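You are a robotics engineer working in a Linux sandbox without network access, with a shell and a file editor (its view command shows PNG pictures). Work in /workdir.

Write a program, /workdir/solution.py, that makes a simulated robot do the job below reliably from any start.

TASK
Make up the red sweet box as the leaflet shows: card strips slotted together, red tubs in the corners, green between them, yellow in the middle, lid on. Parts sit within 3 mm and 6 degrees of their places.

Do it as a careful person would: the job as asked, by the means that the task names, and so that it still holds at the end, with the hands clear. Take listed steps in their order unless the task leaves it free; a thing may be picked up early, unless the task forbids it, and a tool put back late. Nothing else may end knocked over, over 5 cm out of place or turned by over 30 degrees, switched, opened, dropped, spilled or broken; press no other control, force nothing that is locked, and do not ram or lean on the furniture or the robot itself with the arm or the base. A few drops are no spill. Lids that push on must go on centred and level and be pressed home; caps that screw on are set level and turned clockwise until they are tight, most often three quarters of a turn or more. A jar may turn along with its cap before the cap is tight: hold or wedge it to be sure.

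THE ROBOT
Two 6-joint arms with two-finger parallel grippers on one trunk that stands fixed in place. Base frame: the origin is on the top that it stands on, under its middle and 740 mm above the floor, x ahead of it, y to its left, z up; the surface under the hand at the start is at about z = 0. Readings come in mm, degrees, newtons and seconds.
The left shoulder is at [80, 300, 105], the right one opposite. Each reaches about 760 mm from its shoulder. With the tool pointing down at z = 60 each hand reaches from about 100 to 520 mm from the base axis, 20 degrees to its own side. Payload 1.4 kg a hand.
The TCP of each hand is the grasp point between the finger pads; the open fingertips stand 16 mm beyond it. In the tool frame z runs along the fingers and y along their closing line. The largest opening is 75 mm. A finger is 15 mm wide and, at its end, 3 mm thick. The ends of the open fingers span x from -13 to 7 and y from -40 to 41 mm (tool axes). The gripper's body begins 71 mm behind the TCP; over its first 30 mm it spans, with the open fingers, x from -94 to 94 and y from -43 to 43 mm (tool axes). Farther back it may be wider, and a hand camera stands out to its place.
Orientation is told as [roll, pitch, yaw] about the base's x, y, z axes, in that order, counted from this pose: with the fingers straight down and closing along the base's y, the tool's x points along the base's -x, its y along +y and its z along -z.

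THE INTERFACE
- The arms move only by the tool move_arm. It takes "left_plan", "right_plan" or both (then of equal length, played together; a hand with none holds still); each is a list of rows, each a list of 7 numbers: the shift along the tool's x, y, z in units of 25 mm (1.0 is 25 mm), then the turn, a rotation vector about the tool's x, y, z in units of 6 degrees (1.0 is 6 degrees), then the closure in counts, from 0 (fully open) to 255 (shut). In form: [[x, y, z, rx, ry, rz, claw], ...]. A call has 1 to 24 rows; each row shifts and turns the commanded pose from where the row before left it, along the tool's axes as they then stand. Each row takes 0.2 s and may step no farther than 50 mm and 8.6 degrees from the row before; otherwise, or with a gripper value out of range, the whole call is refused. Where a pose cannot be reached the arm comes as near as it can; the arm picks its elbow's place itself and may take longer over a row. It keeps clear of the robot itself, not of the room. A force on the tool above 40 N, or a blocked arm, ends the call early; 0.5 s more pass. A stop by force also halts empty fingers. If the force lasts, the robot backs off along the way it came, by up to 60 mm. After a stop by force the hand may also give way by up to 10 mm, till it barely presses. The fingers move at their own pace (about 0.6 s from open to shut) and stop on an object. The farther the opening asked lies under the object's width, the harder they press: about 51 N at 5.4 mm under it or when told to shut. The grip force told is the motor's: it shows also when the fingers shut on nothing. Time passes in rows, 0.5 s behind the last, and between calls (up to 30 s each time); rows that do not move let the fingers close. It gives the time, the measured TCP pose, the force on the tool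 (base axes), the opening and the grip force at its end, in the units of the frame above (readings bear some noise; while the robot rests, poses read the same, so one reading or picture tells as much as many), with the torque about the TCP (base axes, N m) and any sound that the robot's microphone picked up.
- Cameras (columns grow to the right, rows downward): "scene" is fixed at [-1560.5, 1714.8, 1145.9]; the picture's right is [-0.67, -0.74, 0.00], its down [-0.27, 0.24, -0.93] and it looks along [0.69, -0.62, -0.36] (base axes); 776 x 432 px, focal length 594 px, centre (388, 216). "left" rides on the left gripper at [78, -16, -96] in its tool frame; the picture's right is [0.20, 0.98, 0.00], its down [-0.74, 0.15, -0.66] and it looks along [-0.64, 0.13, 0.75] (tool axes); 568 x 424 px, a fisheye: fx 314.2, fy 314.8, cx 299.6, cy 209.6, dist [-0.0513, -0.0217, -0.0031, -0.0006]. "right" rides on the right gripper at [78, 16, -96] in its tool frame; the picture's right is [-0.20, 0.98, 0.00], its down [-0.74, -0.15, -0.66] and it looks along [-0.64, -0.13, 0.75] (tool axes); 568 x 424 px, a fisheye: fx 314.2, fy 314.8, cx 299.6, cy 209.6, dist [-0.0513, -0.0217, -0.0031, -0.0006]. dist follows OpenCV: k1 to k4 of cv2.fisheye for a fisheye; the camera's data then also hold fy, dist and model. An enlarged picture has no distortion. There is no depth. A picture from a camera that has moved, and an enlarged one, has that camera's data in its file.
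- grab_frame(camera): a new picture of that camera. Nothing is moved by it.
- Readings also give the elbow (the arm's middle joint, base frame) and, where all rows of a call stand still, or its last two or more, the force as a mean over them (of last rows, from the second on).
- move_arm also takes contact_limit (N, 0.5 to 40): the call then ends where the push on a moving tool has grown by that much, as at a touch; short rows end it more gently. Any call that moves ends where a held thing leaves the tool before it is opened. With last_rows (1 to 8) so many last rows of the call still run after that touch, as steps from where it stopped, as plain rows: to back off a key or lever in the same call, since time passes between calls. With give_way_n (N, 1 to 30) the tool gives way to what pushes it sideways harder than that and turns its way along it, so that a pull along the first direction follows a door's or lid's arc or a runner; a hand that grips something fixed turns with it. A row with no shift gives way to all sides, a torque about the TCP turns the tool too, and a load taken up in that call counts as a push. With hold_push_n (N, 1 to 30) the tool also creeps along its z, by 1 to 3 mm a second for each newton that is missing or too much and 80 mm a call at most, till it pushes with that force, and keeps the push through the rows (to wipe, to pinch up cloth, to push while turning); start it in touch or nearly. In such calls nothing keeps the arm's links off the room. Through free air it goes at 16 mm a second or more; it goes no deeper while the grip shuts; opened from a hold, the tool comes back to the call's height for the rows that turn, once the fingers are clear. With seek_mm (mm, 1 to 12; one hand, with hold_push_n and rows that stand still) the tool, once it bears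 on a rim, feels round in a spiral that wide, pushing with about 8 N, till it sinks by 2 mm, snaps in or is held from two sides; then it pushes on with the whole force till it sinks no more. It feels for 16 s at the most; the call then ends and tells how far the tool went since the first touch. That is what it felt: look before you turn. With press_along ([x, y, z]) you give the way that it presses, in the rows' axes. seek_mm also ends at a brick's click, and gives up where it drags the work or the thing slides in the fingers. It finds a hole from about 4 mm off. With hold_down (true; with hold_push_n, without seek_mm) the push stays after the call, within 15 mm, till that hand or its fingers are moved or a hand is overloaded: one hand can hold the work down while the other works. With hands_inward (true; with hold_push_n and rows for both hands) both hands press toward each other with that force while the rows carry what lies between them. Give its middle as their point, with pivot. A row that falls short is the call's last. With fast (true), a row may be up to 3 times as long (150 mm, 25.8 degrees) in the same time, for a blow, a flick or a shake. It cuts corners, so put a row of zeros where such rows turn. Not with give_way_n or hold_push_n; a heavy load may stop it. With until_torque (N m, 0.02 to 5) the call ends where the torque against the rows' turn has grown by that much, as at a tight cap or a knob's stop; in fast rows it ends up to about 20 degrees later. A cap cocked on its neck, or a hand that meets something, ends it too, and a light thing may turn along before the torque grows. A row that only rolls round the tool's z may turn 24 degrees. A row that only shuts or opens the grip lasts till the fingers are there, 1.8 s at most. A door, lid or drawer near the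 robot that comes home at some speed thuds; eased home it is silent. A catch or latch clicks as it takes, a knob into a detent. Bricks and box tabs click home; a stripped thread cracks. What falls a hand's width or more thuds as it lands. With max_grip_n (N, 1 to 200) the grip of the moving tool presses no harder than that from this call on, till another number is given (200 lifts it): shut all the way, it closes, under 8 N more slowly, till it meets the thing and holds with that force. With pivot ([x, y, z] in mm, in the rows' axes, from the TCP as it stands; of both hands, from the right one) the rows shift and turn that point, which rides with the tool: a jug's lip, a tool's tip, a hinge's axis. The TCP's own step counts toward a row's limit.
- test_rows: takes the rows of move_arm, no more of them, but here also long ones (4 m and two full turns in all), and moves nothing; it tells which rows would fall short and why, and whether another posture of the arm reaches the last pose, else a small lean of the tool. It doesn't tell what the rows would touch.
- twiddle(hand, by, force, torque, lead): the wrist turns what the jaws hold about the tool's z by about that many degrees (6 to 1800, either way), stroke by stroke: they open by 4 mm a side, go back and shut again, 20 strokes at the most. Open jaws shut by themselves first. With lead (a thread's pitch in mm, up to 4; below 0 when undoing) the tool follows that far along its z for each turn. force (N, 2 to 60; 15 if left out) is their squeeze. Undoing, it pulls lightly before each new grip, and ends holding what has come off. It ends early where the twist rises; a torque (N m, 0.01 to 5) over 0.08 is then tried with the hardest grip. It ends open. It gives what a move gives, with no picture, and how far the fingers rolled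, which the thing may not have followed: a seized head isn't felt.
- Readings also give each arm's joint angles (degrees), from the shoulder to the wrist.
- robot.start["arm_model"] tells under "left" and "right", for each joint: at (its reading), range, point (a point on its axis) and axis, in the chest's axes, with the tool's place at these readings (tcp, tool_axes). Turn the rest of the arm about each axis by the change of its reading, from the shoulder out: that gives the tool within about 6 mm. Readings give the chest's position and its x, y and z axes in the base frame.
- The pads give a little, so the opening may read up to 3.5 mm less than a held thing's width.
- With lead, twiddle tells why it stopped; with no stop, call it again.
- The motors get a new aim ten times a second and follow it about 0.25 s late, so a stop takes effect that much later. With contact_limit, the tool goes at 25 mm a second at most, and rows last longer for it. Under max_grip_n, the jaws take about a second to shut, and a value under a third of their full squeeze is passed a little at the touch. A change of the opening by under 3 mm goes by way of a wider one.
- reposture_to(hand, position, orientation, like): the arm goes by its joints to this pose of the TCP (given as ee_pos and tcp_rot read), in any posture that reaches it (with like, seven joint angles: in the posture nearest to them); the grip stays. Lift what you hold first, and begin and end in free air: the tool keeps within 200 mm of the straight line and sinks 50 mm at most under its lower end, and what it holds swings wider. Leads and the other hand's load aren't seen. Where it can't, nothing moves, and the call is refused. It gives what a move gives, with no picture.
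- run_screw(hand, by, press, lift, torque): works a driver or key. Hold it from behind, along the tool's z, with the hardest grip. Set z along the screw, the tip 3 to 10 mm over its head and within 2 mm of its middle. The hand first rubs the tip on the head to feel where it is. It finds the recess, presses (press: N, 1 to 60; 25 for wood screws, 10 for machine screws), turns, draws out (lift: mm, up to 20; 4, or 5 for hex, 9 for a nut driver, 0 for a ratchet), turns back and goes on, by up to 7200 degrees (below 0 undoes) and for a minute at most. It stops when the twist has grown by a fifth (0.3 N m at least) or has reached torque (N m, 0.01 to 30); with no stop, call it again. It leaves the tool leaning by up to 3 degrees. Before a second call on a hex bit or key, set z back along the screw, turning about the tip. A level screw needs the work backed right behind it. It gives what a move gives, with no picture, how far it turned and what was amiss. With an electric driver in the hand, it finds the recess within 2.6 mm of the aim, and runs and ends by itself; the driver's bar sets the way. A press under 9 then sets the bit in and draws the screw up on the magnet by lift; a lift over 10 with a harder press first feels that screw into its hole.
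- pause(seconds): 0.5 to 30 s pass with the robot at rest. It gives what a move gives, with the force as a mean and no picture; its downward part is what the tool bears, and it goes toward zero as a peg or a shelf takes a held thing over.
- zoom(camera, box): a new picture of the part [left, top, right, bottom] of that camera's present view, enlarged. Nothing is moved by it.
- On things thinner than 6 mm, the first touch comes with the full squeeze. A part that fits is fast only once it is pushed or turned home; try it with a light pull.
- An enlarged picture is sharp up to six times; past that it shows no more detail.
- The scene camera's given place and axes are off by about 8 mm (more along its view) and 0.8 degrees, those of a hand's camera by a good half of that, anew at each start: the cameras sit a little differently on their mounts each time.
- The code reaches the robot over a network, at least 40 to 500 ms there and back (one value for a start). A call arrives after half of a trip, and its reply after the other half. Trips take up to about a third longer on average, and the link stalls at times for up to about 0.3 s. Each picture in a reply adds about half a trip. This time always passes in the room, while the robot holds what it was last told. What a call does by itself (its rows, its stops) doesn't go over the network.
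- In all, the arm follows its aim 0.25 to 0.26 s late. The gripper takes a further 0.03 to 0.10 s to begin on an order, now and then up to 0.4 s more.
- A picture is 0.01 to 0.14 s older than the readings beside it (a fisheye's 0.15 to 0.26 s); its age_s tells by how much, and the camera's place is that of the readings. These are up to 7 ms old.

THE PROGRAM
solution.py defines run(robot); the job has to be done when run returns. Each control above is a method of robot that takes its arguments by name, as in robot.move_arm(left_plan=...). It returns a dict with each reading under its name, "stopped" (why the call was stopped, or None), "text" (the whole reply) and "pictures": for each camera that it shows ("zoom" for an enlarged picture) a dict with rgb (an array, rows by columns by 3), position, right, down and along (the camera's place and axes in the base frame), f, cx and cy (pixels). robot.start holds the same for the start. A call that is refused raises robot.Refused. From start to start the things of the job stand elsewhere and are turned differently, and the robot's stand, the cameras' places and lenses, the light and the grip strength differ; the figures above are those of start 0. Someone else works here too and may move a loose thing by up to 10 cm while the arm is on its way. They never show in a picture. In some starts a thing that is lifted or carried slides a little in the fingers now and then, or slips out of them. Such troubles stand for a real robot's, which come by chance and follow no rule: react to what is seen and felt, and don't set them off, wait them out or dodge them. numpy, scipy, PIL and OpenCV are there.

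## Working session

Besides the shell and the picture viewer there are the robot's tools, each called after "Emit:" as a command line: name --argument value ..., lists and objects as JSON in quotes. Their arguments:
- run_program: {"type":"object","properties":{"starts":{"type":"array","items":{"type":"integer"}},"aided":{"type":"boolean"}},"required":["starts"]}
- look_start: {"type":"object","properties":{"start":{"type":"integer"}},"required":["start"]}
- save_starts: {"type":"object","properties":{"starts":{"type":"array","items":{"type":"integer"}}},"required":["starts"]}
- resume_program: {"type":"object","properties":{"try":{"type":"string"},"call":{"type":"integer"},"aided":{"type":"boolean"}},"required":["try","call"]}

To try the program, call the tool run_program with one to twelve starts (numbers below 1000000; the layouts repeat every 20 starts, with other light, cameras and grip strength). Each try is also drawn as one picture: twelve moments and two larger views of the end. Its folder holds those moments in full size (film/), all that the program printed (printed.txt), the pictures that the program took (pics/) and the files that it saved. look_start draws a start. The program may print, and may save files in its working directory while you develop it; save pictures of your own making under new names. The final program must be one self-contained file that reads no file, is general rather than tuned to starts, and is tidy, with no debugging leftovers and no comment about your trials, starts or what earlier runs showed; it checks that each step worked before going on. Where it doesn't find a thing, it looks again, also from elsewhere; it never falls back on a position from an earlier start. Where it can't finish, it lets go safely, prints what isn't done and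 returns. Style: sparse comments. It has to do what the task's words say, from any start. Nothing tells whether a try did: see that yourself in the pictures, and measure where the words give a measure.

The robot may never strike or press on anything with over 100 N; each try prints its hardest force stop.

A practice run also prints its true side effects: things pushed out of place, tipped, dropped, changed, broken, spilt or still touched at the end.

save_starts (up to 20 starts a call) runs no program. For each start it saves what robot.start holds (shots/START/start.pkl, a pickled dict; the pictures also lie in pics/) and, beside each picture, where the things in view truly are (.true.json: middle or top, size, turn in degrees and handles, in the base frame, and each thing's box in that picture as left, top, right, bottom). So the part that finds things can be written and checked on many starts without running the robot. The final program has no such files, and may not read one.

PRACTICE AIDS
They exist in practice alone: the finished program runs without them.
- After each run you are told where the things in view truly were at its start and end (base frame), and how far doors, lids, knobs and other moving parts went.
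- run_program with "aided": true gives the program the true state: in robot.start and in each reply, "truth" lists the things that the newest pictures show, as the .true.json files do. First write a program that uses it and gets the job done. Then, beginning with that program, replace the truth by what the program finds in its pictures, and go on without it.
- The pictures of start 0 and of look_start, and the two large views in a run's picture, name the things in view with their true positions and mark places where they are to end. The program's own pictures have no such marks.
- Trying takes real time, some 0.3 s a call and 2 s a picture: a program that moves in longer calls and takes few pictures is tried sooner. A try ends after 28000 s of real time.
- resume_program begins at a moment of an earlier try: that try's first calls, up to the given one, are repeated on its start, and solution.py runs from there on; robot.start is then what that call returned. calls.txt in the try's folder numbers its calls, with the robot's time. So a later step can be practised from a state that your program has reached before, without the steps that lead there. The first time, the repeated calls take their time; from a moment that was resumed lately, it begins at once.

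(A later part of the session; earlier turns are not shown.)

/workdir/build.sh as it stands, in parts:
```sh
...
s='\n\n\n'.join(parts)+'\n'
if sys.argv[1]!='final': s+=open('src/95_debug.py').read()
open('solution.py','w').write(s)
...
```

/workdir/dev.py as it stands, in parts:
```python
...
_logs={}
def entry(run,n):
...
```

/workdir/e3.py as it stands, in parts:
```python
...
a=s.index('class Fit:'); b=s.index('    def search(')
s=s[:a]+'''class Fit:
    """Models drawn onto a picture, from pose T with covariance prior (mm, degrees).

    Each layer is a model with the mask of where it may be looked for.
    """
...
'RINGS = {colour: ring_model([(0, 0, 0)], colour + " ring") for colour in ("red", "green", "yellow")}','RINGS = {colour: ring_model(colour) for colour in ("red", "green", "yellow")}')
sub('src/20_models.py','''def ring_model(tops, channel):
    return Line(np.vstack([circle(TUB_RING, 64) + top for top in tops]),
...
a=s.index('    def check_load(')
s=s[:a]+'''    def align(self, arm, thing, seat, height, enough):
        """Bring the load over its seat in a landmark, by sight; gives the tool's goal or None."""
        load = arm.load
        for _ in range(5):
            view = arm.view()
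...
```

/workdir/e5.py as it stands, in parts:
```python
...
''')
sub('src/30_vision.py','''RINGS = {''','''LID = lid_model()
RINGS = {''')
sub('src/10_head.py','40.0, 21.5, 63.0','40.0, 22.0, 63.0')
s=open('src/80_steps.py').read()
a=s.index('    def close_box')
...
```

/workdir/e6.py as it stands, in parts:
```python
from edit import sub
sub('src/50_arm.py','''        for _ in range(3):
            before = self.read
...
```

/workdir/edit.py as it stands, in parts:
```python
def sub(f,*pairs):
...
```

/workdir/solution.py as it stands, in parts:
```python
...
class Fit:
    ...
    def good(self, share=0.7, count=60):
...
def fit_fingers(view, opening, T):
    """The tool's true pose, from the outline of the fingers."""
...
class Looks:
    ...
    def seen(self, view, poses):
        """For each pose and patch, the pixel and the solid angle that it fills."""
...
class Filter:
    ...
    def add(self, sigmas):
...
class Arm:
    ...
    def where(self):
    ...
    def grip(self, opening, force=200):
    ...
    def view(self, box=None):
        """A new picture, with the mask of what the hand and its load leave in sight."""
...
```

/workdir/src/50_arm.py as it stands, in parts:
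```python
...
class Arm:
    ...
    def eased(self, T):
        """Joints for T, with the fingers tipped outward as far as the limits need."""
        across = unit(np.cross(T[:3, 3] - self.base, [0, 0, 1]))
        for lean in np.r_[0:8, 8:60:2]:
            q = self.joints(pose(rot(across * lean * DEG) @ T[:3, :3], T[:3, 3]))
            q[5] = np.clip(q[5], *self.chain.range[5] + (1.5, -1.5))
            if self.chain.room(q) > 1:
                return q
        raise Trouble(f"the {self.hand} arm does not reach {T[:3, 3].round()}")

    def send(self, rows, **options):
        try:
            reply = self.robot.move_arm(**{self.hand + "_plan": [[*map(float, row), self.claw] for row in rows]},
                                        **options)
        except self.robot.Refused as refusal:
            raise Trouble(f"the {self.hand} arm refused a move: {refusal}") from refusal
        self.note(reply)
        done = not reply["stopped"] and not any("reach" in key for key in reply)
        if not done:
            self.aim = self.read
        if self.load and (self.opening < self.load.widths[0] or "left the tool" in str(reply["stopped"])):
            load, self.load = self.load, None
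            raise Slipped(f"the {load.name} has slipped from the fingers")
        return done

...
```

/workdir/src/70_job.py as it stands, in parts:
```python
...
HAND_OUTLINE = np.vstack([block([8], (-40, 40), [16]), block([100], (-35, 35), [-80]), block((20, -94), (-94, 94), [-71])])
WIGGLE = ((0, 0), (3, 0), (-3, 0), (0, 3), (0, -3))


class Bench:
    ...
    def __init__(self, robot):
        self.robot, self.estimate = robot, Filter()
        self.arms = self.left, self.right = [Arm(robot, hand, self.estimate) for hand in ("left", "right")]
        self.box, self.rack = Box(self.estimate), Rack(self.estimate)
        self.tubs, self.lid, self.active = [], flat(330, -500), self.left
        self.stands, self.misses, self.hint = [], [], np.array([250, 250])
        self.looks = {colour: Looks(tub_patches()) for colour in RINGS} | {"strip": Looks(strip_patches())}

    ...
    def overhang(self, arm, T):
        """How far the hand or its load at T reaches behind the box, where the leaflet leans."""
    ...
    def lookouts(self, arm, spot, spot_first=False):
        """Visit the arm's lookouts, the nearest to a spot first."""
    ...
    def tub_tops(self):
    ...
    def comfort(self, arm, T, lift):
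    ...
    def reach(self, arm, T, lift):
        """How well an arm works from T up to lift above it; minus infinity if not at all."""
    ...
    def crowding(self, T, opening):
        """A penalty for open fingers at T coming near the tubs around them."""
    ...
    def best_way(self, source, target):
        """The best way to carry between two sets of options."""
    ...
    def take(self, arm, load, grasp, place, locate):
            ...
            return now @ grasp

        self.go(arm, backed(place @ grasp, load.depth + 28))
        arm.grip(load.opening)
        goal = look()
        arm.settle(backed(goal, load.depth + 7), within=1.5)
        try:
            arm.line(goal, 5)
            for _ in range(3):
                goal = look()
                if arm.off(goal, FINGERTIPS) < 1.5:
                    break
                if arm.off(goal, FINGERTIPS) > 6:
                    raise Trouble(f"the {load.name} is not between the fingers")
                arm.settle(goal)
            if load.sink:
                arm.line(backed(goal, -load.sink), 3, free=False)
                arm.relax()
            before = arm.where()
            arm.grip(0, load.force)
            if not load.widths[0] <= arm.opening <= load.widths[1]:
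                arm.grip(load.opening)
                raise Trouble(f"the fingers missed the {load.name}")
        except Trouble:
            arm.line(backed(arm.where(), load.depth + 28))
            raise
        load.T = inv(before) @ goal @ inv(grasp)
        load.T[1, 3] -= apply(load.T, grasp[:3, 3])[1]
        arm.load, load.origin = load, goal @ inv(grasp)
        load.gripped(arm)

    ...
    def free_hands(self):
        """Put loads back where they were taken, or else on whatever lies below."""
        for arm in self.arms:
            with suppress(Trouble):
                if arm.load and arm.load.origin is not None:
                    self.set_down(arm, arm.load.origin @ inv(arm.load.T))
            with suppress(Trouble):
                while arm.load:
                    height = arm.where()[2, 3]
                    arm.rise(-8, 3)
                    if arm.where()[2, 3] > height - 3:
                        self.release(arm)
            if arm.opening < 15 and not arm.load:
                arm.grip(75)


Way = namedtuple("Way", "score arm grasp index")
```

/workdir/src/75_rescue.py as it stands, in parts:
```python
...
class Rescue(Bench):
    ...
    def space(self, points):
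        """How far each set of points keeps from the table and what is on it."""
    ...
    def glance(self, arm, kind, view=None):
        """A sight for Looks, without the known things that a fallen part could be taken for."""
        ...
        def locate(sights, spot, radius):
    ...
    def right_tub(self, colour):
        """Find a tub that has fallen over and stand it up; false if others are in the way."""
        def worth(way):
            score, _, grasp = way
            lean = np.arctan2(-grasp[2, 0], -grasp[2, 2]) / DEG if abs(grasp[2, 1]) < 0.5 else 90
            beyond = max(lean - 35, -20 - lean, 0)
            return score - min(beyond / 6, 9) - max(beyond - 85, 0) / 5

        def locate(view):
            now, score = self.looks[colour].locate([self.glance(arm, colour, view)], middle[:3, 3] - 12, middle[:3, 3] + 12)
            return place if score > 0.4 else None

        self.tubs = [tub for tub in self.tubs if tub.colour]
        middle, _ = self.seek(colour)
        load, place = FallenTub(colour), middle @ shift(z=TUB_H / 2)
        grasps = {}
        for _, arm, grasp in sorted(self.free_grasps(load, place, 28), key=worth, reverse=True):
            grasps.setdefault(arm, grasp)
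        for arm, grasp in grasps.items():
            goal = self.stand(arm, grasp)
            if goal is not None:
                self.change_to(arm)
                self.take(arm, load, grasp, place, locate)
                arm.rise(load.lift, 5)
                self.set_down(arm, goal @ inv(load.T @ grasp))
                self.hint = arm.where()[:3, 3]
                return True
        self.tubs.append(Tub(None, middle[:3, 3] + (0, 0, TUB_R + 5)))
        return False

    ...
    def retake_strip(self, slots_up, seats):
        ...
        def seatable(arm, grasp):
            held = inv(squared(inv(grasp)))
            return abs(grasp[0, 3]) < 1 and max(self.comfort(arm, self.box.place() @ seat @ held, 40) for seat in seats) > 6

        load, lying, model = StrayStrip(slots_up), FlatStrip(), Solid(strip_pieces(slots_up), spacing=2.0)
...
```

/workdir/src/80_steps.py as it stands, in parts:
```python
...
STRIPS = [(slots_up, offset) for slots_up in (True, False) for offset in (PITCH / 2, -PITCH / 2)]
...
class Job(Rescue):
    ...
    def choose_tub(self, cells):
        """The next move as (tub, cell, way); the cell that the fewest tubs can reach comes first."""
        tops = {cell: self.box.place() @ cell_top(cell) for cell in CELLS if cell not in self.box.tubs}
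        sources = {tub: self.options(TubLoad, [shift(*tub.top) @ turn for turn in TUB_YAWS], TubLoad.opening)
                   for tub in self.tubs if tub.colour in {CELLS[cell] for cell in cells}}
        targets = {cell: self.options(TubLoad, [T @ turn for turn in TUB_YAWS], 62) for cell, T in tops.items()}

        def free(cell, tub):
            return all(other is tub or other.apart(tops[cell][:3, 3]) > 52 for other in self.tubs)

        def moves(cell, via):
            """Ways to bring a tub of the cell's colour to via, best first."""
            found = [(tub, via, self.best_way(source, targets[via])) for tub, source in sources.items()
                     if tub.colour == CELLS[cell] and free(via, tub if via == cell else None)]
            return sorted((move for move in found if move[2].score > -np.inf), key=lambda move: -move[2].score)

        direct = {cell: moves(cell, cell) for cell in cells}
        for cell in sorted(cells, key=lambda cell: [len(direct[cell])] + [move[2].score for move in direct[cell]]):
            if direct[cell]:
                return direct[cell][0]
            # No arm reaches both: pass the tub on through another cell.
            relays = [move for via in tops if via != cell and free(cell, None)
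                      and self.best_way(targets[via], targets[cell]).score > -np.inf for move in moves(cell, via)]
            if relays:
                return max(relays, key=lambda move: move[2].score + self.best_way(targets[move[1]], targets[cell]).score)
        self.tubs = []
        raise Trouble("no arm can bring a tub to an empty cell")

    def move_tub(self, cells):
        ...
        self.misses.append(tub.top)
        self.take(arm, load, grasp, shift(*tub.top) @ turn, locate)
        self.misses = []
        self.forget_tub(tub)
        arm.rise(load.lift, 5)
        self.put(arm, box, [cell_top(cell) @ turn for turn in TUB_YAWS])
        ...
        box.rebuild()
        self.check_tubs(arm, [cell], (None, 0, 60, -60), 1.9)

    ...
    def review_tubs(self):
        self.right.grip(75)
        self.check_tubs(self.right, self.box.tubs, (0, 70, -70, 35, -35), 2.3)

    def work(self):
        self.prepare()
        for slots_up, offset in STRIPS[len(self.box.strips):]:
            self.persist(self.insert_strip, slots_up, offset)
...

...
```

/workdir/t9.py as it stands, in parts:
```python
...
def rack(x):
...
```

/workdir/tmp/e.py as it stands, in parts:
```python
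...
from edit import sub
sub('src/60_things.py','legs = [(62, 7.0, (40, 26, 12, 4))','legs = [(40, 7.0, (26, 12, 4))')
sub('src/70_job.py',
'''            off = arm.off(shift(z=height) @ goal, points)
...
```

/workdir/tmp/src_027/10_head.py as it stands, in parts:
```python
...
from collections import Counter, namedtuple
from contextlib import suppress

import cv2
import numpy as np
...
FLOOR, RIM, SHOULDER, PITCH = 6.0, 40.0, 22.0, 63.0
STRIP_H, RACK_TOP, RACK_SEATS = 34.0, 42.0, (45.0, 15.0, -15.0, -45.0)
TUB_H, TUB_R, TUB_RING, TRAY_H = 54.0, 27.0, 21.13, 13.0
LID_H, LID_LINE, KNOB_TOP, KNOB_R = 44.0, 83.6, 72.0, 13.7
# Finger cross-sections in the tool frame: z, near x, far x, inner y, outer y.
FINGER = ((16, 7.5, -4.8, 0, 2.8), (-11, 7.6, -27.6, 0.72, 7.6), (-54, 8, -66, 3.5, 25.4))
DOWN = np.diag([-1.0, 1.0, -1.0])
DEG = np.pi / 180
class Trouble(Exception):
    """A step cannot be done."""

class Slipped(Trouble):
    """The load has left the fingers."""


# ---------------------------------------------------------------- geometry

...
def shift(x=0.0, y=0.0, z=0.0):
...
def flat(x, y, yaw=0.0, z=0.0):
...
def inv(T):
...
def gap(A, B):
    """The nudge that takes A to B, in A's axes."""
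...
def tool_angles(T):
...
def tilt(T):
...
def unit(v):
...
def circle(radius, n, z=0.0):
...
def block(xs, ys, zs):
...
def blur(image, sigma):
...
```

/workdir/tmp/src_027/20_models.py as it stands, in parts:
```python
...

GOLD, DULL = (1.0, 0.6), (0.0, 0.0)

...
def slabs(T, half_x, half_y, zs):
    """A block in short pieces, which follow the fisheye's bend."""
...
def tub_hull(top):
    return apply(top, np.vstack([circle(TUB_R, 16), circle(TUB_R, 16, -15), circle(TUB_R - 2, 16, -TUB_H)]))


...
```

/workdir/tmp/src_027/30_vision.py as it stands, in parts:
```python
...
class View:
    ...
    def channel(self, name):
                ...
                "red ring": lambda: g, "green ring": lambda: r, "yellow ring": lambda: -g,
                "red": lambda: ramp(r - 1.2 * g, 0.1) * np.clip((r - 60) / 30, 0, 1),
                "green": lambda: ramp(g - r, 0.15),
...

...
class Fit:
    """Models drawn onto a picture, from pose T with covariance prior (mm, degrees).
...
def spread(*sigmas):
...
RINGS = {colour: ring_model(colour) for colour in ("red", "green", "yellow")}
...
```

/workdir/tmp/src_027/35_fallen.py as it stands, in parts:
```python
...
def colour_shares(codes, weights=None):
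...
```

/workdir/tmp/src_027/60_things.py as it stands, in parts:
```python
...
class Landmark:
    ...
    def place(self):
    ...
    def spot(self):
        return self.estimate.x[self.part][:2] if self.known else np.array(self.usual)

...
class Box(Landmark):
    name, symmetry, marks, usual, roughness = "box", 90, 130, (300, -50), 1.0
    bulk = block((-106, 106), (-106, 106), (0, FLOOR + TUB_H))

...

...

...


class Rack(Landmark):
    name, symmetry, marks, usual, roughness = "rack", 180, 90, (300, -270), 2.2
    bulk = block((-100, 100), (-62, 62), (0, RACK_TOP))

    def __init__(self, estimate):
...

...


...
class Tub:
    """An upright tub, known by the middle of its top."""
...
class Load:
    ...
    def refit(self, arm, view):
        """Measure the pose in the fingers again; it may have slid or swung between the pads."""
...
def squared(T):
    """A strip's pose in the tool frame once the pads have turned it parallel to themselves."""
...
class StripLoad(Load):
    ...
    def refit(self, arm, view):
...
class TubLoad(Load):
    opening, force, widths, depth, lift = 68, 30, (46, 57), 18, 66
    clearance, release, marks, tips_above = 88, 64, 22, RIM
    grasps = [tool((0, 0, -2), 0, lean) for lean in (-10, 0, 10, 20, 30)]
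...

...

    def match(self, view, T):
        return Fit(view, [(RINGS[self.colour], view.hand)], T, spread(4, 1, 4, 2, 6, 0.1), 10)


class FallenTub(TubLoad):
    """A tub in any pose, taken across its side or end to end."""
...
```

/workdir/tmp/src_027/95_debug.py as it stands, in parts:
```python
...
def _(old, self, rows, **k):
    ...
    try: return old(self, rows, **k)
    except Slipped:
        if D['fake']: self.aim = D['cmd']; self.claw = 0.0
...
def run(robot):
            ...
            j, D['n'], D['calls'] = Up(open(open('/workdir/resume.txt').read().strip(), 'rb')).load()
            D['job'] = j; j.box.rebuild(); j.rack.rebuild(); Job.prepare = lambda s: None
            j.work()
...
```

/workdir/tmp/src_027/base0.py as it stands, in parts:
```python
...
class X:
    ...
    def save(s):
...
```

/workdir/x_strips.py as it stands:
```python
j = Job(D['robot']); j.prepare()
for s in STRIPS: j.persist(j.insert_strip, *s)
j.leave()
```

```bash
cd /workdir && python3 - <<'E'
from edit import sub
sub('src/10_head.py','''from contextlib import suppress
''','''from contextlib import suppress
from itertools import chain
''','''DOWN = np.diag''','''# Where the search for each thing begins; nothing is handled before it has been seen.
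FIRST_LOOK = {"tubs": (250, 250), "box": (300, -50), "rack": (300, -270), "lid": (330, -500)}
DOWN = np.diag''')
sub('src/60_things.py','np.array(self.usual)','np.array(FIRST_LOOK[self.name])',
'name, symmetry, marks, usual, roughness = "box", 90, 130, (300, -50), 1.0','name, symmetry, marks, roughness = "box", 90, 130, 1.0',
'name, symmetry, marks, usual, roughness = "rack", 180, 90, (300, -270), 2.2','name, symmetry, marks, roughness = "rack", 180, 90, 2.2',
'''    bulk = block((-100, 100), (-62, 62), (0, RACK_TOP))
''','')
sub('src/70_job.py','[], flat(330, -500), self.left','[], flat(*FIRST_LOOK["lid"]), self.left','np.array([250, 250])','np.array(FIRST_LOOK["tubs"])',
'''WIGGLE = ((0, 0), (3, 0), (-3, 0), (0, 3), (0, -3))
''','''WIGGLE = ((0, 0), (3, 0), (-3, 0), (0, 3), (0, -3))
Way = namedtuple("Way", "score arm grasp index")
''','''


Way = namedtuple("Way", "score arm grasp index")
''','\n')
sub('src/80_steps.py','''        for _ in range(3):
            arm.grip(75)
            fit = fit_fingers(arm.view(), arm.opening, arm.mount)
            if fit.good(0.75, 100):
                arm.mount = fit.T
                return
            next(self.lookouts(arm, np.random.uniform(-500, 500, 2)))
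''','''        arm.grip(75)
        for _ in chain([None], self.lookouts(arm, arm.where()[:3, 3])):
            fit = fit_fingers(arm.view(), arm.opening, arm.mount)
            if fit.good(0.75, 100):
                arm.mount = fit.T
                return
''','in STRIPS[len(self.box.strips):]:','in STRIPS:')
sub('src/95_debug.py',"Job.prepare = lambda s: None","Job.prepare = lambda s: None; ins = Job.insert_strip; Job.insert_strip = lambda s, *a: STRIPS.index(a) < len(s.box.strips) or ins(s, *a)")
E
grep -n "Way = \|\.bulk" src/*.py; tail -5 src/70_job.py; ./build.sh final; python3 -m pyflakes solution.py 2>/dev/null | head; python3 - <<'E'
import ast,re
s=open('/workdir/solution.py').read(); t=ast.parse(s)
names=set()
for n in ast.walk(t):
    if isinstance(n,(ast.FunctionDef,ast.ClassDef)): names.add(n.name)
    elif isinstance(n,ast.Name) and isinstance(n.ctx,ast.Store): names.add(n.id)
    elif isinstance(n,ast.Attribute) and isinstance(n.ctx,ast.Store): names.add(n.attr)
    elif isinstance(n,ast.arg): names.add(n.arg)
print([n for n in names if len(re.findall(r'\b'+n+r'\b',s))<2])
print([(i+1,len(l)) for i,l in enumerate(s.splitlines()) if len(l)>125])
E
```

```text
src/70_job.py:9:Way = namedtuple("Way", "score arm grasp index")
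src/70_job.py:106:                clear = clear & view.clear_of([apply(world @ self.box.place(), self.box.bulk)])
                    arm.rise(-8, 3)
                    if arm.where()[2, 3] > height - 3:
                        self.release(arm)
            if arm.opening < 15 and not arm.load:
                arm.grip(75)
2007 lines
['KNOB_R']
[(1081, 128), (1434, 126), (1501, 127), (1511, 130), (1513, 132), (1592, 134), (1604, 127), (1615, 127), (1994, 128)]
```

```bash
cd /workdir && python3 - <<'E'
from edit import sub
sub('src/10_head.py','LID_H, LID_LINE, KNOB_TOP, KNOB_R = 44.0, 83.6, 72.0, 13.7','LID_H, LID_LINE, KNOB_TOP = 44.0, 83.6, 72.0','''class Slipped(Trouble):
    """The load has left the fingers."""


''','')
sub('src/50_arm.py','raise Slipped(','raise Trouble(')
sub('src/95_debug.py','except Slipped:','except Trouble:')
E
grep -n '.\{121,\}' src/[1-8]*.py
```

```text
src/35_fallen.py:73:        own = np.array([colour_shares(learnt[:, self.kinds == kind].ravel(), weights[:, self.kinds == kind].ravel())[codes]
src/60_things.py:134:              for x in (0, -50, 50, -80, 80) for roll in (0, -25, 25, -50, 50) for yaw in (0, 180) for lean in (-10, 0, 10, 20)]
src/70_job.py:7:HAND_OUTLINE = np.vstack([block([8], (-40, 40), [16]), block([100], (-35, 35), [-80]), block((20, -94), (-94, 94), [-71])])
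src/70_job.py:306:            scores = [self.comfort(arm, T, min(load.lift - 8, 44)) - isinstance(load, TubLoad) * min(self.crowding(T, 62), 20)
src/75_rescue.py:23:            least = np.minimum(least, np.where(np.minimum(aside, above) > 0, np.hypot(aside, above), np.maximum(aside, above)))
src/75_rescue.py:30:        known = [tub_hull(world @ shift(*top)) for top in self.tub_tops()] + slabs(world @ self.lid, 104, 104, (0, LID_H))
src/75_rescue.py:33:            strips = [box @ seat for _, seat in self.box.strips] + [rack @ shift(y=seat, z=RACK_TOP) for seat in self.rack.strips]
src/75_rescue.py:35:            known += [hull for side in range(4) for hull in slabs(box @ flat(0, 0, 90 * side) @ shift(94), 6, 100, (SHOULDER, RIM))]
src/75_rescue.py:68:        ways = [(min(2 * space, space + 3, 9) + min(self.reach(arm, poses[k], 45), 15) / 2 - self.overhang(arm, poses[k]) / 6
src/75_rescue.py:84:            now, score = self.looks[colour].locate([self.glance(arm, colour, view)], middle[:3, 3] - 12, middle[:3, 3] + 12)
src/75_rescue.py:114:        awkward = np.abs(radii - 290) / 4 + np.maximum(spots[:, 0] - 350, 0) - np.minimum(self.space(spots[:, None] + (0, 0, 50)), 45)
src/75_rescue.py:126:                goals.append(((tilt(tub) / 5 if tilt(tub) < 30 else lying) + 3 * T[2, 2] + rank / 30, shift(*spot - foot) @ T))
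src/75_rescue.py:137:        guesses = [middle @ nudge([x, 0, 0, flip, 0, 0]) @ shift(z=STRIP_H / 2) for x in (-18, -6, 6, 18) for flip in (0, 180)]
src/75_rescue.py:160:            return abs(grasp[0, 3]) < 1 and max(self.comfort(arm, self.box.place() @ seat @ held, 40) for seat in seats) > 6
src/80_steps.py:135:                return max(relays, key=lambda move: move[2].score + self.best_way(targets[move[1]], targets[cell]).score)
src/80_steps.py:305:        counts = {"strips": len(STRIPS) - len(self.box.strips), "tubs": len(CELLS) - len(self.box.tubs), "lid": 1 - self.closed}
```

```bash
cd /workdir && python3 - <<'E'
from edit import sub
sub('src/35_fallen.py','''        own = np.array([colour_shares(learnt[:, self.kinds == kind].ravel(), weights[:, self.kinds == kind].ravel())[codes]
                        for kind in range(self.kinds.max() + 1)]) + 1e-5
''','''        picks = [self.kinds == kind for kind in range(self.kinds.max() + 1)]
        own = np.array([colour_shares(learnt[:, k].ravel(), weights[:, k].ravel())[codes] for k in picks]) + 1e-5
''')
sub('src/60_things.py','''for roll in (0, -25, 25, -50, 50) for yaw in (0, 180) for lean in (-10, 0, 10, 20)]''','''for roll in (0, -25, 25, -50, 50)
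              for yaw in (0, 180) for lean in (-10, 0, 10, 20)]''')
sub('src/70_job.py','''block([100], (-35, 35), [-80]), block((20, -94)''','''block([100], (-35, 35), [-80]),
                          block((20, -94)''',
'''            scores = [self.comfort(arm, T, min(load.lift - 8, 44)) - isinstance(load, TubLoad) * min(self.crowding(T, 62), 20)
                      for T in poses]
''','''            scores = np.array([self.comfort(arm, T, min(load.lift - 8, 44)) for T in poses])
            if isinstance(load, TubLoad):
                scores -= [min(self.crowding(T, 62), 20) for T in poses]
''')
sub('src/75_rescue.py','''            least = np.minimum(least, np.where(np.minimum(aside, above) > 0, np.hypot(aside, above), np.maximum(aside, above)))
''','''            corner = np.minimum(aside, above) > 0
            least = np.minimum(least, np.where(corner, np.hypot(aside, above), np.maximum(aside, above)))
''',
'''        known = [tub_hull(world @ shift(*top)) for top in self.tub_tops()] + slabs(world @ self.lid, 104, 104, (0, LID_H))
        regions = []
''','''        known, regions = slabs(world @ self.lid, 104, 104, (0, LID_H)), []
        known += [tub_hull(world @ shift(*top)) for top in self.tub_tops()]
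''',
'''            strips = [box @ seat for _, seat in self.box.strips] + [rack @ shift(y=seat, z=RACK_TOP) for seat in self.rack.strips]
            known += [hull for T in strips for hull in slabs(T, 92, 2, (0, -STRIP_H))]
            known += [hull for side in range(4) for hull in slabs(box @ flat(0, 0, 90 * side) @ shift(94), 6, 100, (SHOULDER, RIM))]
''','''            for _, seat in self.box.strips:
                known += slabs(box @ seat, 92, 2, (0, -STRIP_H))
            for seat in self.rack.strips:
                known += slabs(rack @ shift(y=seat, z=RACK_TOP), 92, 2, (0, -STRIP_H))
            for side in range(4):
                known += slabs(box @ flat(0, 0, 90 * side) @ shift(94), 6, 100, (SHOULDER, RIM))
''',
'''        ways = [(min(2 * space, space + 3, 9) + min(self.reach(arm, poses[k], 45), 15) / 2 - self.overhang(arm, poses[k]) / 6
                 - 5 * abs''','''        ways = [(min(2 * space, space + 3, 9) + min(self.reach(arm, poses[k], 45), 15) / 2
                 - self.overhang(arm, poses[k]) / 6 - 5 * abs''',
'''            now, score = self.looks[colour].locate([self.glance(arm, colour, view)], middle[:3, 3] - 12, middle[:3, 3] + 12)
''','''            _, score = self.looks[colour].locate([self.glance(arm, colour, view)], spot - 12, spot + 12)
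''',
'''        load, place = FallenTub(colour), middle @ shift(z=TUB_H / 2)
''','''        load, place, spot = FallenTub(colour), middle @ shift(z=TUB_H / 2), middle[:3, 3]
''','Tub(None, middle[:3, 3] + (0','Tub(None, spot + (0',
'''        awkward = np.abs(radii - 290) / 4 + np.maximum(spots[:, 0] - 350, 0) - np.minimum(self.space(spots[:, None] + (0, 0, 50)), 45)
''','''        room = np.minimum(self.space(spots[:, None] + (0, 0, 50)), 45)
        awkward = np.abs(radii - 290) / 4 + np.maximum(spots[:, 0] - 350, 0) - room
''',
'''                goals.append(((tilt(tub) / 5 if tilt(tub) < 30 else lying) + 3 * T[2, 2] + rank / 30, shift(*spot - foot) @ T))
''','''                cost = tilt(tub) / 5 if tilt(tub) < 30 else lying
                goals.append((cost + 3 * T[2, 2] + rank / 30, shift(*spot - foot) @ T))
''',
''' @ shift(z=STRIP_H / 2) for x in (-18, -6, 6, 18) for flip''',''' @ shift(z=STRIP_H / 2)
                   for x in (-18, -6, 6, 18) for flip''',
'''            held = inv(squared(inv(grasp)))
            return abs(grasp[0, 3]) < 1 and max(self.comfort(arm, self.box.place() @ seat @ held, 40) for seat in seats) > 6
''','''            poses = [self.box.place() @ seat @ inv(squared(inv(grasp))) for seat in seats]
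            return abs(grasp[0, 3]) < 1 and max(self.comfort(arm, T, 40) for T in poses) > 6
''')
sub('src/80_steps.py','''            relays = [move for via in tops if via != cell and free(cell, None)
                      and self.best_way(targets[via], targets[cell]).score > -np.inf for move in moves(cell, via)]
            if relays:
                return max(relays, key=lambda move: move[2].score + self.best_way(targets[move[1]], targets[cell]).score)
''','''            onward = {via: self.best_way(targets[via], targets[cell]).score for via in tops if via != cell}
            relays = [move for via in onward if onward[via] > -np.inf for move in moves(cell, via)]
            if relays and free(cell, None):
                return max(relays, key=lambda move: move[2].score + onward[move[1]])
''','''len(self.box.tubs), "lid": 1 - self.closed}''','''len(self.box.tubs),
                  "lid": 1 - self.closed}''')
E
grep -n '.\{121,\}' src/[1-8]*.py; echo '{}' > mode.json; ./build.sh; python3 t53.py | tail -1; python3 t43.py | grep -c set
```

```text
2196 lines
[112, 113, 114] [289 -59] [304.56 -54.28  48.89] 45 2.78
27
```

Emit:
run_program --starts '[28,23,35,36]'

```text
start 28: the program ran to its end; ended at 1095 s after 709 calls; force stops 0; side effects: none; picture: runs/029_start28/film.png
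truly, at the start (base frame, mm): 
truly, at the end (base frame, mm): red sweet box middle [392.0, -84.0, 20.0], turned -178.0 degrees; slotted card strip middle [391.0, -52.0, 23.0], turned 2.0 degrees; slotted card strip middle [393.0, -115.0, 23.0], turned 2.0 degrees; slotted card strip middle [424.0, -82.0, 23.0], turned 93.0 degrees; slotted card strip middle [361.0, -85.0, 23.0], turned 92.0 degrees; pistachio tub middle [395.0, -146.0, 33.0], turned -170.0 degrees; red date tub middle [456.0, -143.0, 33.0], turned -108.0 degrees; red date tub middle [331.0, -150.0, 33.0], turned -80.0 degrees; kumquat tub middle [393.0, -84.0, 33.0], turned -129.0 degrees; pistachio tub middle [330.0, -86.0, 33.0], turned -42.0 degrees; red date tub middle [327.0, -23.0, 33.0], turned 13.0 degrees; pistachio tub middle [455.0, -81.0, 33.0], turned -126.0 degrees; pistachio tub middle [390.0, -21.0, 33.0], turned -108.0 degrees; red date tub middle [453.0, -19.0, 33.0], turned -99.0 degrees; sweet box lid middle [392.0, -83.0, 58.0], turned -87.0 degrees; strip rack middle [374.0, -309.0, 10.0], turned -78.0 degrees
The box is made up.

start 23: the program ran to its end; ended at 1061 s after 695 calls; force stops 0; side effects: none; picture: runs/029_start23/film.png
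truly, at the start (base frame, mm): red sweet box middle [395.0, -85.0, 20.0], turned -87.0 degrees; slotted card strip middle [402.0, -268.0, 25.0], turned 0.0 degrees; slotted card strip middle [401.0, -298.0, 25.0], turned 0.0 degrees; slotted card strip middle [401.0, -328.0, 25.0], turned 0.0 degrees; slotted card strip middle [401.0, -358.0, 25.0], turned 0.0 degrees; pistachio tub middle [291.0, 264.0, 35.0], turned -115.0 degrees; red date tub middle [291.0, 180.0, 35.0], turned -68.0 degrees; red date tub middle [291.0, 96.0, 35.0], turned -71.0 degrees; kumquat tub middle [375.0, 264.0, 35.0], turned -74.0 degrees; pistachio tub middle [375.0, 180.0, 35.0], turned -77.0 degrees; red date tub middle [375.0, 96.0, 35.0], turned -80.0 degrees; pistachio tub middle [458.0, 277.0, 35.0], turned -20.0 degrees; pistachio tub middle [461.0, 171.0, 35.0], turned 15.0 degrees; red date tub middle [459.0, 96.0, 35.0], turned -89.0 degrees; sweet box lid middle [438.0, -533.0, 36.0], turned -73.0 degrees; strip rack middle [401.0, -313.0, 10.0], turned -90.0 degrees
truly, at the end (base frame, mm): red sweet box middle [395.0, -85.0, 20.0], turned -87.0 degrees; slotted card strip middle [393.0, -54.0, 23.0], turned 3.0 degrees; slotted card strip middle [397.0, -117.0, 23.0], turned 3.0 degrees; slotted card strip middle [427.0, -84.0, 23.0], turned 93.0 degrees; slotted card strip middle [364.0, -87.0, 23.0], turned 93.0 degrees; pistachio tub middle [392.0, -23.0, 33.0], turned -138.0 degrees; red date tub middle [455.0, -19.0, 33.0], turned -78.0 degrees; red date tub middle [337.0, -153.0, 33.0], turned -172.0 degrees; kumquat tub middle [395.0, -85.0, 33.0], turned -130.0 degrees; pistachio tub middle [458.0, -82.0, 33.0], turned -76.0 degrees; red date tub middle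 [329.0, -25.0, 33.0], turned -1.0 degrees; pistachio tub middle [331.0, -89.0, 33.0], turned -53.0 degrees; pistachio tub middle [400.0, -148.0, 33.0], turned 4.0 degrees; red date tub middle [460.0, -144.0, 33.0], turned -177.0 degrees; sweet box lid middle [395.0, -86.0, 58.0], turned 3.0 degrees; strip rack middle [401.0, -313.0, 10.0], turned -90.0 degrees
The box is made up.

start 35: the program ran to its end; ended at 933 s after 612 calls; force stops 0; side effects: none; picture: runs/029_start35/film.png
truly, at the start (base frame, mm): 
truly, at the end (base frame, mm): red sweet box middle [377.0, 3.0, 20.0], turned 100.0 degrees; slotted card strip middle [371.0, 35.0, 23.0], turned 10.0 degrees; slotted card strip middle [382.0, -27.0, 23.0], turned 10.0 degrees; slotted card strip middle [408.0, 10.0, 23.0], turned 100.0 degrees; slotted card strip middle [346.0, -2.0, 23.0], turned 100.0 degrees; red date tub middle [450.0, -47.0, 33.0], turned -101.0 degrees; kumquat tub middle [377.0, 3.0, 33.0], turned -120.0 degrees; pistachio tub middle [440.0, 15.0, 33.0], turned -111.0 degrees; red date tub middle [326.0, -71.0, 33.0], turned 157.0 degrees; pistachio tub middle [315.0, -8.0, 33.0], turned -104.0 degrees; pistachio tub middle [389.0, -58.0, 33.0], turned -132.0 degrees; red date tub middle [304.0, 54.0, 33.0], turned -123.0 degrees; sweet box lid middle [376.0, 4.0, 58.0], turned -79.0 degrees; white tub tray middle [375.0, 280.0, 7.0], turned -90.0 degrees; strip rack middle [356.0, -205.0, 10.0], turned -89.0 degrees
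The box is made up.

start 36: the program ran to its end; ended at 956 s after 576 calls; force stops 0; side effects: none; picture: runs/029_start36/film.png
truly, at the start (base frame, mm): 
truly, at the end (base frame, mm): red sweet box middle [329.0, -49.0, 20.0], turned -98.0 degrees; slotted card strip middle [333.0, -18.0, 23.0], turned -8.0 degrees; slotted card strip middle [324.0, -80.0, 23.0], turned -8.0 degrees; slotted card strip middle [359.0, -53.0, 23.0], turned 82.0 degrees; slotted card strip middle [298.0, -45.0, 23.0], turned 82.0 degrees; pistachio tub middle [319.0, -111.0, 33.0], turned 147.0 degrees; red date tub middle [258.0, -103.0, 33.0], turned -174.0 degrees; red date tub middle [383.0, -121.0, 33.0], turned 179.0 degrees; kumquat tub middle [329.0, -49.0, 33.0], turned -41.0 degrees; pistachio tub middle [391.0, -57.0, 33.0], turned -131.0 degrees; red date tub middle [275.0, 22.0, 33.0], turned -100.0 degrees; pistachio tub middle [337.0, 13.0, 33.0], turned 178.0 degrees; pistachio tub middle [266.0, -40.0, 33.0], turned -39.0 degrees; red date tub middle [399.0, 4.0, 33.0], turned 76.0 degrees; sweet box lid middle [329.0, -49.0, 58.0], turned -8.0 degrees; strip rack middle [322.0, -258.0, 10.0], turned -91.0 degrees
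[492 p113] TROUBLE the red tub is not where it was
The box is made up.
```

```bash
cd /workdir; ls runs/029_start23 | grep -v "^ov\|^state"; ./sm.sh runs/029_start*; awk -F'[][ ]+' '$2>=480 && $2<505' runs/029_start36/trace.txt | cut -c1-170
```

```text
calls.txt
film
film.png
log.pkl
pics
printed.txt
solution.py
trace.txt
== runs/029_start23
[264 p67 ] load green tub 0.53/31 [0. 0. 0. 0. 0. 0.] NOT SEEN
[342 p80 ] load green tub 0.63/32 [-5.8  0.4  2.8  2.1 -1.   0.2] SLID
[350 p81 ] load green tub 0.60/33 [ 5.1 -0.5 -2.8 -2.2  1.4  0.2] SLID
[358 p82 ] load green tub 0.69/35 [-4.4  0.3  2.2  1.7 -1.1 -0. ] SLID
[370 p84 ] load green tub 0.60/33 [ 4.6 -0.4 -2.2 -1.6  0.6  0.2] SLID
[693 p146] CHECK lid [ 0.6 -0.  -0.7 -0.3  0.1  0. ]
tub misses [0.4, 0.3, 1.2, 1.1, 0.2, 1.7, 0.7, 1.3, 0.2, 0.5, 0.3, 1.4, 1.4, 0.4, 1.9, 0.6, 1.0, 0.2] strip z [0.2, 0.1, -0.1, 0.4] takes r0 r0 r0 r0 l20 l30 l30 l20 l10 r20 r20 r30 l20 r10
== runs/029_start28
[ 60 p19 ] lid NOT FOUND
[707 p144] CHECK lid [ 0.4  0.1 -0.3 -0.2  0.1  0.2]
tub misses [0.8, 0.4, 0.3, 0.1, 0.1, 0.9, 0.2, 1.9, 0.4, 0.6, 0.4, 0.4, 0.3, 0.3, 0.9, 0.6, 1.6, 0.7] strip z [0.4, 0.1, -0.0, 0.4] takes r0 r0 r0 r0 l20 l30 l30 l20 l10 r20 r20 r30 l20 r20
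== runs/029_start35
[431 p98 ] load red tub 0.56/32 [0. 0. 0. 0. 0. 0.] NOT SEEN
[610 p133] CHECK lid [-0.2  0.5  0.1  0.1  0.1 -0. ]
tub misses [0.8, 0.7, 0.7, 0.4, 0.9, 0.9, 0.3, 0.3, 1.4, 0.8, 0.5, 0.9, 0.7, 0.8, 0.8, 0.3, 0.3, 1.5] strip z [0.7, 0.3, 0.3, 0.4] takes r10 r10 r0 r20 l10 l20 l20 l10 l10 l30 l20 l0 l20 r20
== runs/029_start36
[226 p56 ] load green tub 0.80/41 [-0.1 -0.1  3.2  1.1 -0.1 -0. ] SLID
[442 p103] load red tub 0.63/36 [ 7.   0.2 -5.8 -2.9  4.8  0.2] SLID
[457 p105] CHECK (1, 1) [-3.5 -2.9 -0.2] False
[492 p113] TROUBLE the red tub is not where it was
[574 p127] CHECK lid [ 0.4  0.6 -0.2 -0.2  0.1 -0.1]
tub misses [0.5, 0.2, 1.1, 0.1, 0.3, 0.6, 0.7, 4.5, 0.7, 0.4, 0.5, 0.1, 1.1, 0.1, 0.1, 0.9, 0.4, 0.9, 0.3] strip z [-0.3, 0.5, 0.3, 0.2] takes r0 r0 r0 r0 l10 l20 l20 l10 l10 r20 l20 l20 l20 l20 l20 r10
[480 p110] push z 85.5 miss [ 0.5  0.1 -1.3] [-0.  -0.1 -0.1] F [ 5.  -4.8  0.9] lag [ 0.  -0.6  0.3 -0.2 -0.3 -0.4]
[481 p110] push z 71.5 miss [ 1.2 -1.   2.9] [ 0.2  0.1 -0. ] F [ 3.5 -3.3  0.4] lag [ 0.  -0.8  1.2 -0.8 -0.2 -0. ]
[482 p110] push z 63.5 miss [ 0.7 -0.4 -0.8] [ 0.1 -0.1  0.1] F [ 5.7 -5.2  1.1] lag [ 0.1 -0.7  0.3 -0.1  0.5  0.5]
[483 p111] load red tub 0.62/33 [-0.1 -0.   0.   0.  -0.  -0. ] 
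[483 p111] sight l box 0.90/76  [324.1 -47.2  -8.1] change [ 0.2 -0.3  0.1 -0.1 -0.1 -0.1]
[485 p111] settle 0.8 -> 0.6 in 2
[485 p111] RELEASE red tub tool [37.  20.1  0.2] load in box [63.3 63.2 61.2  0.2 -0.1]
[486 p111] grip 64 -> 63.7 0.0 moved [-0.7  0.1 -0.   0.1  0.  -0.1]
[488 p112] sight l box 0.94/85  [324.1 -46.7  -8. ] change [-0.1  0.7 -0.5  0.1 -0.   0. ]
[488 p112] CHECK (1, 1) [-0.3 -0.6 -0.1] True
[488 p112] TAKE red tub left at [235.  231.9  61.8] tool [-0. 20. -0.]
[491 p112] grip 68 -> 67.7 0.1 moved [ 0.2 -0.3  0.  -0.1 -0.   0.1]
[492 p113] tubs r[332,197,59] known 1
[492 p113] TROUBLE the red tub is not where it was
[492 p113] TAKE red tub left at [332.5 196.9  59.5] tool [-33.  20.   0.]
[495 p113] grip 68 -> 67.7 0.0 moved [-0.2  0.1 -0.1 -0.1 -0.1 -0. ]
[496 p114] tubs r[328,196,62] known 1
[497 p114] settle 10.6 -> 1.2 in 1
[499 p115] tubs r[327,196,62] known 1
[500 p115] grip 0 -> 52.5 29.2 moved [ 0.3 -0.2  0.4  0.1 -0.  -0.1]
```

```bash
cd /workdir && python3 - <<'E'
from PIL import Image
fs=['029_start23/ov067_load','029_start23/ov080_load','029_start23/ov081_load','029_start36/ov103_load','029_start36/ov111_load','029_start35/ov098_load']
im=Image.new('RGB',(1080,520))
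for i,f in enumerate(fs): im.paste(Image.open(f'runs/{f}.jpg').crop((200,110,380,240)).resize((360,260),Image.BICUBIC),(i%3*360,i//3*260))
im.save('tmp/a.jpg',quality=92)
E
```

```text
(no output)
```

View /workdir/tmp/a.jpg

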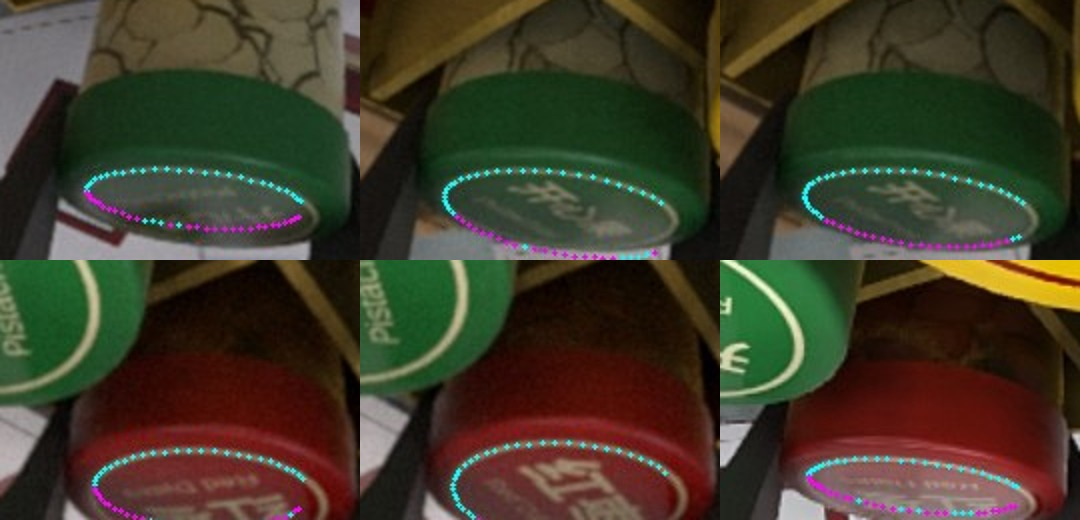

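```bash
cd /workdir && cat > t54.py <<'E'
from dev import *
import dev
class CapEdge:
    ridge=False
    def __init__(s,colour,z): s.channel=colour+' cap'; s.out=circle(1,64); s.z=z
    def marks(s,eye):
        P=TUB_R*s.out+(0,0,s.z); k=(unit(eye-P)*s.out).sum(1)>0.25
        return P[k],np.cross([0,0,1],s.out[k]),np.tile([0,0,1.],(k.sum(),1)),np.ones(k.sum())
def chans(v):
    r,g,b=np.moveaxis(v.rgb,2,0)
    for n,c in (('red',r-g),('green',g-r),('yellow',g-b)): v.channels[n+' cap']=blur(c.astype(np.float32),.7)
if __name__=='__main__':
  S={}
  for run in ('029_start23','029_start36','029_start35','029_start28','027_start20'):
    entry(run,1); L=dev._logs[run]
    for n,e in L.items():
        if not(e['load'] and 'tub' in e['load'][0]): continue
        e,v,w=entry(run,n); chans(v); c=e['load'][0].split()[0]
        if not L[n-1]['load']: T0=e['load'][1]; key=(run,n)
        T=e['mount']@T0; pr=spread(4,1,4,2,6,.1)
        a=Fit(v,[(RINGS[c],v.hand)],T,pr,10); b=Fit(v,[(RINGS[c],v.lens)],T,pr,10)
        d=Fit(v,[(RINGS[c],v.lens),(CapEdge(c,-15),v.lens)],T,pr,10)
        zs=[Fit(v,[(CapEdge(c,z),v.lens)],b.T,spread(.01,.01,3,.01,.01,.01),6) for z in (-15,)]
        S.setdefault(key,[]).append((c,round(tool_angles(inv(T0))[1]),[(f.share,gap(T,f.T)) for f in (a,b,d)],gap(b.T,zs[0].T)[2],zs[0].share))
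  pickle.dump(S,open('tmp/t54.pkl','wb'))
  for k in range(3):
    sh=[x[2][k][0] for r in S.values() for x in r]; sp=[np.ptp([x[2][k][1] for x in r],axis=0) for r in S.values()]
    mv=[np.abs(r[0][2][k][1]) for r in S.values()]
    print(k,'share pct',np.percentile(sh,[0,5,20,50]),'spread 90/max',np.percentile(sp,90,axis=0),np.max(sp,axis=0),'first 90/max',np.percentile(mv,90,axis=0)[:5],np.max(mv,axis=0)[:5])
  for c in RINGS:
    r=np.array([x[3:] for r in S.values() for x in r if x[0]==c and x[2][1][0]>.9]); print(c,len(r),'edge z',np.percentile(r[:,0],[5,50,95]),'share',np.percentile(r[:,1],[5,50]))
E
python3 t54.py
```

```text
0 share pct [0.51 0.59 0.7  0.96] spread 90/max [0.58 0.07 0.45 0.28 0.46 0.  ] [9.37 1.17 6.48 3.71 5.72 0.  ] first 90/max [0.63 0.29 1.52 1.06 0.52] [2.25 0.4  3.17 1.26 1.59]
1 share pct [0.48 0.62 0.75 0.97] spread 90/max [0.19 0.04 0.07 0.14 0.32 0.  ] [2.83 1.1  2.41 1.71 2.66 0.  ] first 90/max [0.6  0.29 1.62 1.07 0.51] [2.14 0.49 3.25 1.28 1.61]
2 share pct [0.44 0.6  0.71 0.89] spread 90/max [1.29 0.28 0.76 0.23 0.8  0.  ] [2.4  0.76 2.26 1.55 4.51 0.  ] first 90/max [2.15 0.33 0.98 1.12 0.73] [2.71 0.42 2.41 1.44 2.27]
red 50 edge z [0.73 0.81 0.94] share [0.61 1.  ]
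green 57 edge z [0.91 0.98 1.16] share [0.94 1.  ]
yellow 20 edge z [0.75 0.83 0.89] share [0.89 0.95]
```

```bash
cd /workdir && sed -i 's/CapEdge(c,-15)/CapEdge(c,-14.1)/' t54.py && python3 t54.py | head -3 && python3 - <<'E'
import pickle,numpy as np
np.set_printoptions(precision=1,suppress=True,linewidth=170)
S=pickle.load(open('/workdir/tmp/t54.pkl','rb'))
for k,r in S.items():
    if max(np.ptp([x[2][v][1] for x in r],axis=0).max() for v in (1,2))>0.9:
        print(k,r[0][:2])
        for x in r: print('   ',*[f'{s:.2f} {g[:5]}' for s,g in x[2][1:]])
E
```

```text
0 share pct [0.51 0.59 0.7  0.96] spread 90/max [0.58 0.07 0.45 0.28 0.46 0.  ] [9.37 1.17 6.48 3.71 5.72 0.  ] first 90/max [0.63 0.29 1.52 1.06 0.52] [2.25 0.4  3.17 1.26 1.59]
1 share pct [0.48 0.62 0.75 0.97] spread 90/max [0.19 0.04 0.07 0.14 0.32 0.  ] [2.83 1.1  2.41 1.71 2.66 0.  ] first 90/max [0.6  0.29 1.62 1.07 0.51] [2.14 0.49 3.25 1.28 1.61]
2 share pct [0.56 0.71 0.8  0.95] spread 90/max [0.19 0.07 0.11 0.14 0.32 0.  ] [1.49 0.71 1.97 1.45 3.13 0.  ] first 90/max [0.62 0.28 1.48 1.08 0.57] [1.15 0.32 3.18 1.32 1.73]
('029_start23', 67) ('green', 30)
    0.48 [-2.1 -0.5  1.8 -0.2 -1.6] 0.63 [-1.2 -0.3  1.4 -0.1 -1.7]
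    0.61 [0.  0.1 0.1 0.  0.7] 0.71 [0.  0.1 0.2 0.1 0.6]
    0.55 [-0.3  0.1  0.3  0.2  0.6] 0.59 [-0.2  0.1  0.3  0.2  0.5]
('029_start23', 74) ('green', 30)
    0.72 [ 0.4  0.  -0.   0.3  0.7] 0.79 [ 0.4  0.  -0.   0.3  0.6]
    0.69 [0.4 0.  0.  0.3 0.6] 0.77 [0.4 0.  0.  0.3 0.6]
    0.66 [ 0.4  0.  -0.   0.3  0.7] 0.74 [ 0.4  0.  -0.   0.3  0.6]
    0.67 [ 0.3  0.  -0.   0.3  0.7] 0.76 [ 0.4  0.  -0.   0.3  0.6]
    0.73 [0.4 0.  0.  0.4 0.5] 0.80 [0.5 0.  0.  0.3 0.4]
    0.77 [0.5 0.1 0.  0.4 0.1] 0.81 [0.4 0.1 0.1 0.4 0.1]
    0.66 [ 0.4  0.  -0.   0.3  0.4] 0.74 [ 0.4  0.  -0.   0.2  0.3]
    0.66 [0.3 0.  0.  0.3 0.3] 0.73 [0.4 0.  0.  0.3 0.2]
    0.58 [-2.3  0.2  1.8  2.  -1.5] 0.66 [-0.8  0.1  1.3  1.7 -2.2]
    0.73 [ 0.3  0.   0.1  0.5 -0.1] 0.80 [ 0.3  0.   0.1  0.4 -0.1]
    0.66 [ 0.2  0.   0.1  0.4 -0.1] 0.74 [ 0.4  0.   0.1  0.4 -0.2]
    0.67 [ 0.2  0.   0.1  0.5 -0. ] 0.76 [ 0.2  0.   0.1  0.5 -0. ]
    0.62 [ 0.1  0.   0.2  0.5 -0. ] 0.72 [ 0.2  0.   0.1  0.5 -0.1]
    0.64 [ 0.3  0.   0.1  0.5 -0.1] 0.74 [ 0.2  0.   0.1  0.5 -0.1]
    0.58 [ 0.1  0.   0.2  0.6 -0.2] 0.66 [ 0.3  0.1  0.2  0.5 -0.3]
    0.62 [ 0.   0.1  0.3  0.7 -0.4] 0.74 [ 0.4  0.1  0.1  0.5 -0.4]
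    0.59 [ 0.3  0.   0.1  0.4 -0.1] 0.70 [ 0.4  0.1  0.1  0.4 -0.2]
('029_start36', 116) ('red', 20)
    0.80 [-0.1 -0.1  0.6  0.3  0.3] 0.86 [-0.1 -0.1  0.6  0.2  0.3]
    0.91 [-0.1 -0.1  0.7  0.1  0.3] 0.93 [-0.2 -0.1  0.7  0.1  0.3]
    0.55 [-2.6 -1.2  3.  -1.4 -2.3] 0.56 [-1.6 -0.8  2.6 -1.  -2.8]
```

```bash
cd /workdir && python3 - <<'E'
from edit import sub
sub('src/10_head.py','TUB_H, TUB_R, TUB_RING, TRAY_H = 54.0, 27.0, 21.13, 13.0','TUB_H, TUB_R, TUB_RING, CAP_H, TRAY_H = 54.0, 27.0, 21.13, 14.1, 13.0')
sub('src/20_models.py','''GOLD, DULL =''','''class CapEdge:
    """The lower edge of a tub's cap, on the side that faces the eye."""
    ridge = False

    def __init__(self, colour):
        self.channel = colour + " cap"

    def marks(self, eye):
        points, outward = circle(TUB_R, 64, -CAP_H), circle(1, 64)
        keep = (unit(eye - points) * outward).sum(1) > 0.25
        up = np.tile([0.0, 0.0, 1.0], (keep.sum(), 1))
        return points[keep], np.cross(up, outward[keep]), up, np.ones(len(up))


GOLD, DULL =''','circle(TUB_R, 16, -15)','circle(TUB_R, 16, -CAP_H)')
sub('src/30_vision.py','''                "red": lambda''','''                "red cap": lambda: r - g, "green cap": lambda: g - r, "yellow cap": lambda: g - b,
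                "red": lambda''')
sub('src/60_things.py','''        return Fit(view, [(RINGS[self.colour], view.hand)], T, spread(4, 1, 4, 2, 6, 0.1), 10)
''','''        layers = [(RINGS[self.colour], view.lens), (CapEdge(self.colour), view.lens)]
        return max((Fit(view, layers, T, spread(4, 1, 4, 2, 6, 0.1), reach) for reach in (3, 10)), key=Fit.merit)
''','88, 64, 22, RIM','88, 64, 30, RIM')
sub('src/80_steps.py','(None, 0, 60, -60), 1.9)','(None, 0, 60, -60), 1.6)','(0, 70, -70, 35, -35), 2.3)','(0, 70, -70, 35, -35), 2.1)')
E
cat > t55.py <<'E'
from dev import *
import dev,types
S={}; t0=time.time(); sh=[]
old=Fit.good
def good(s,*a): global last; last=s; return old(s,*a)
Fit.good=good
for run in ('029_start23','029_start36','029_start35','029_start28','027_start20','018_start14','018_start8'):
    entry(run,1); L=dev._logs[run]
    for n,e in L.items():
        if not(e['load'] and 'tub' in e['load'][0]): continue
        e,v,w=entry(run,n)
        if not L[n-1]['load']: load=TubLoad(e['load'][0].split()[0]); load.T=e['load'][1]; first=True
        T=load.T; load.refit(types.SimpleNamespace(mount=e['mount']),v); g=gap(T,load.T); sh.append(last.share)
        if np.abs(g).max()>(2 if first else .8) or last.share<.65: print(run,n,first,'%.2f'%last.share,g)
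        first=False
print(np.percentile(sh,[0,5,20,50]),len(sh),time.time()-t0)
E
python3 t55.py
```

```text
029_start23 69 False 0.59 [0. 0. 0. 0. 0. 0.]
029_start36 56 True 0.88 [-0.06 -0.06  3.18  1.1  -0.13 -0.  ]
018_start14 69 True 1.00 [  1.2   -0.01 -13.     0.18  -0.22   0.01]
018_start8 92 True 1.00 [ 0.01  0.12 -3.03 -0.08  0.49  0.  ]
018_start8 98 True 0.80 [ 1.37  0.06  2.32 -0.02  0.38  0.  ]
018_start8 108 True 1.00 [-2.54 -0.07  0.16 -0.04  0.99  0.  ]
[0.59 0.72 0.8  0.96] 255 70.53897738456726
```

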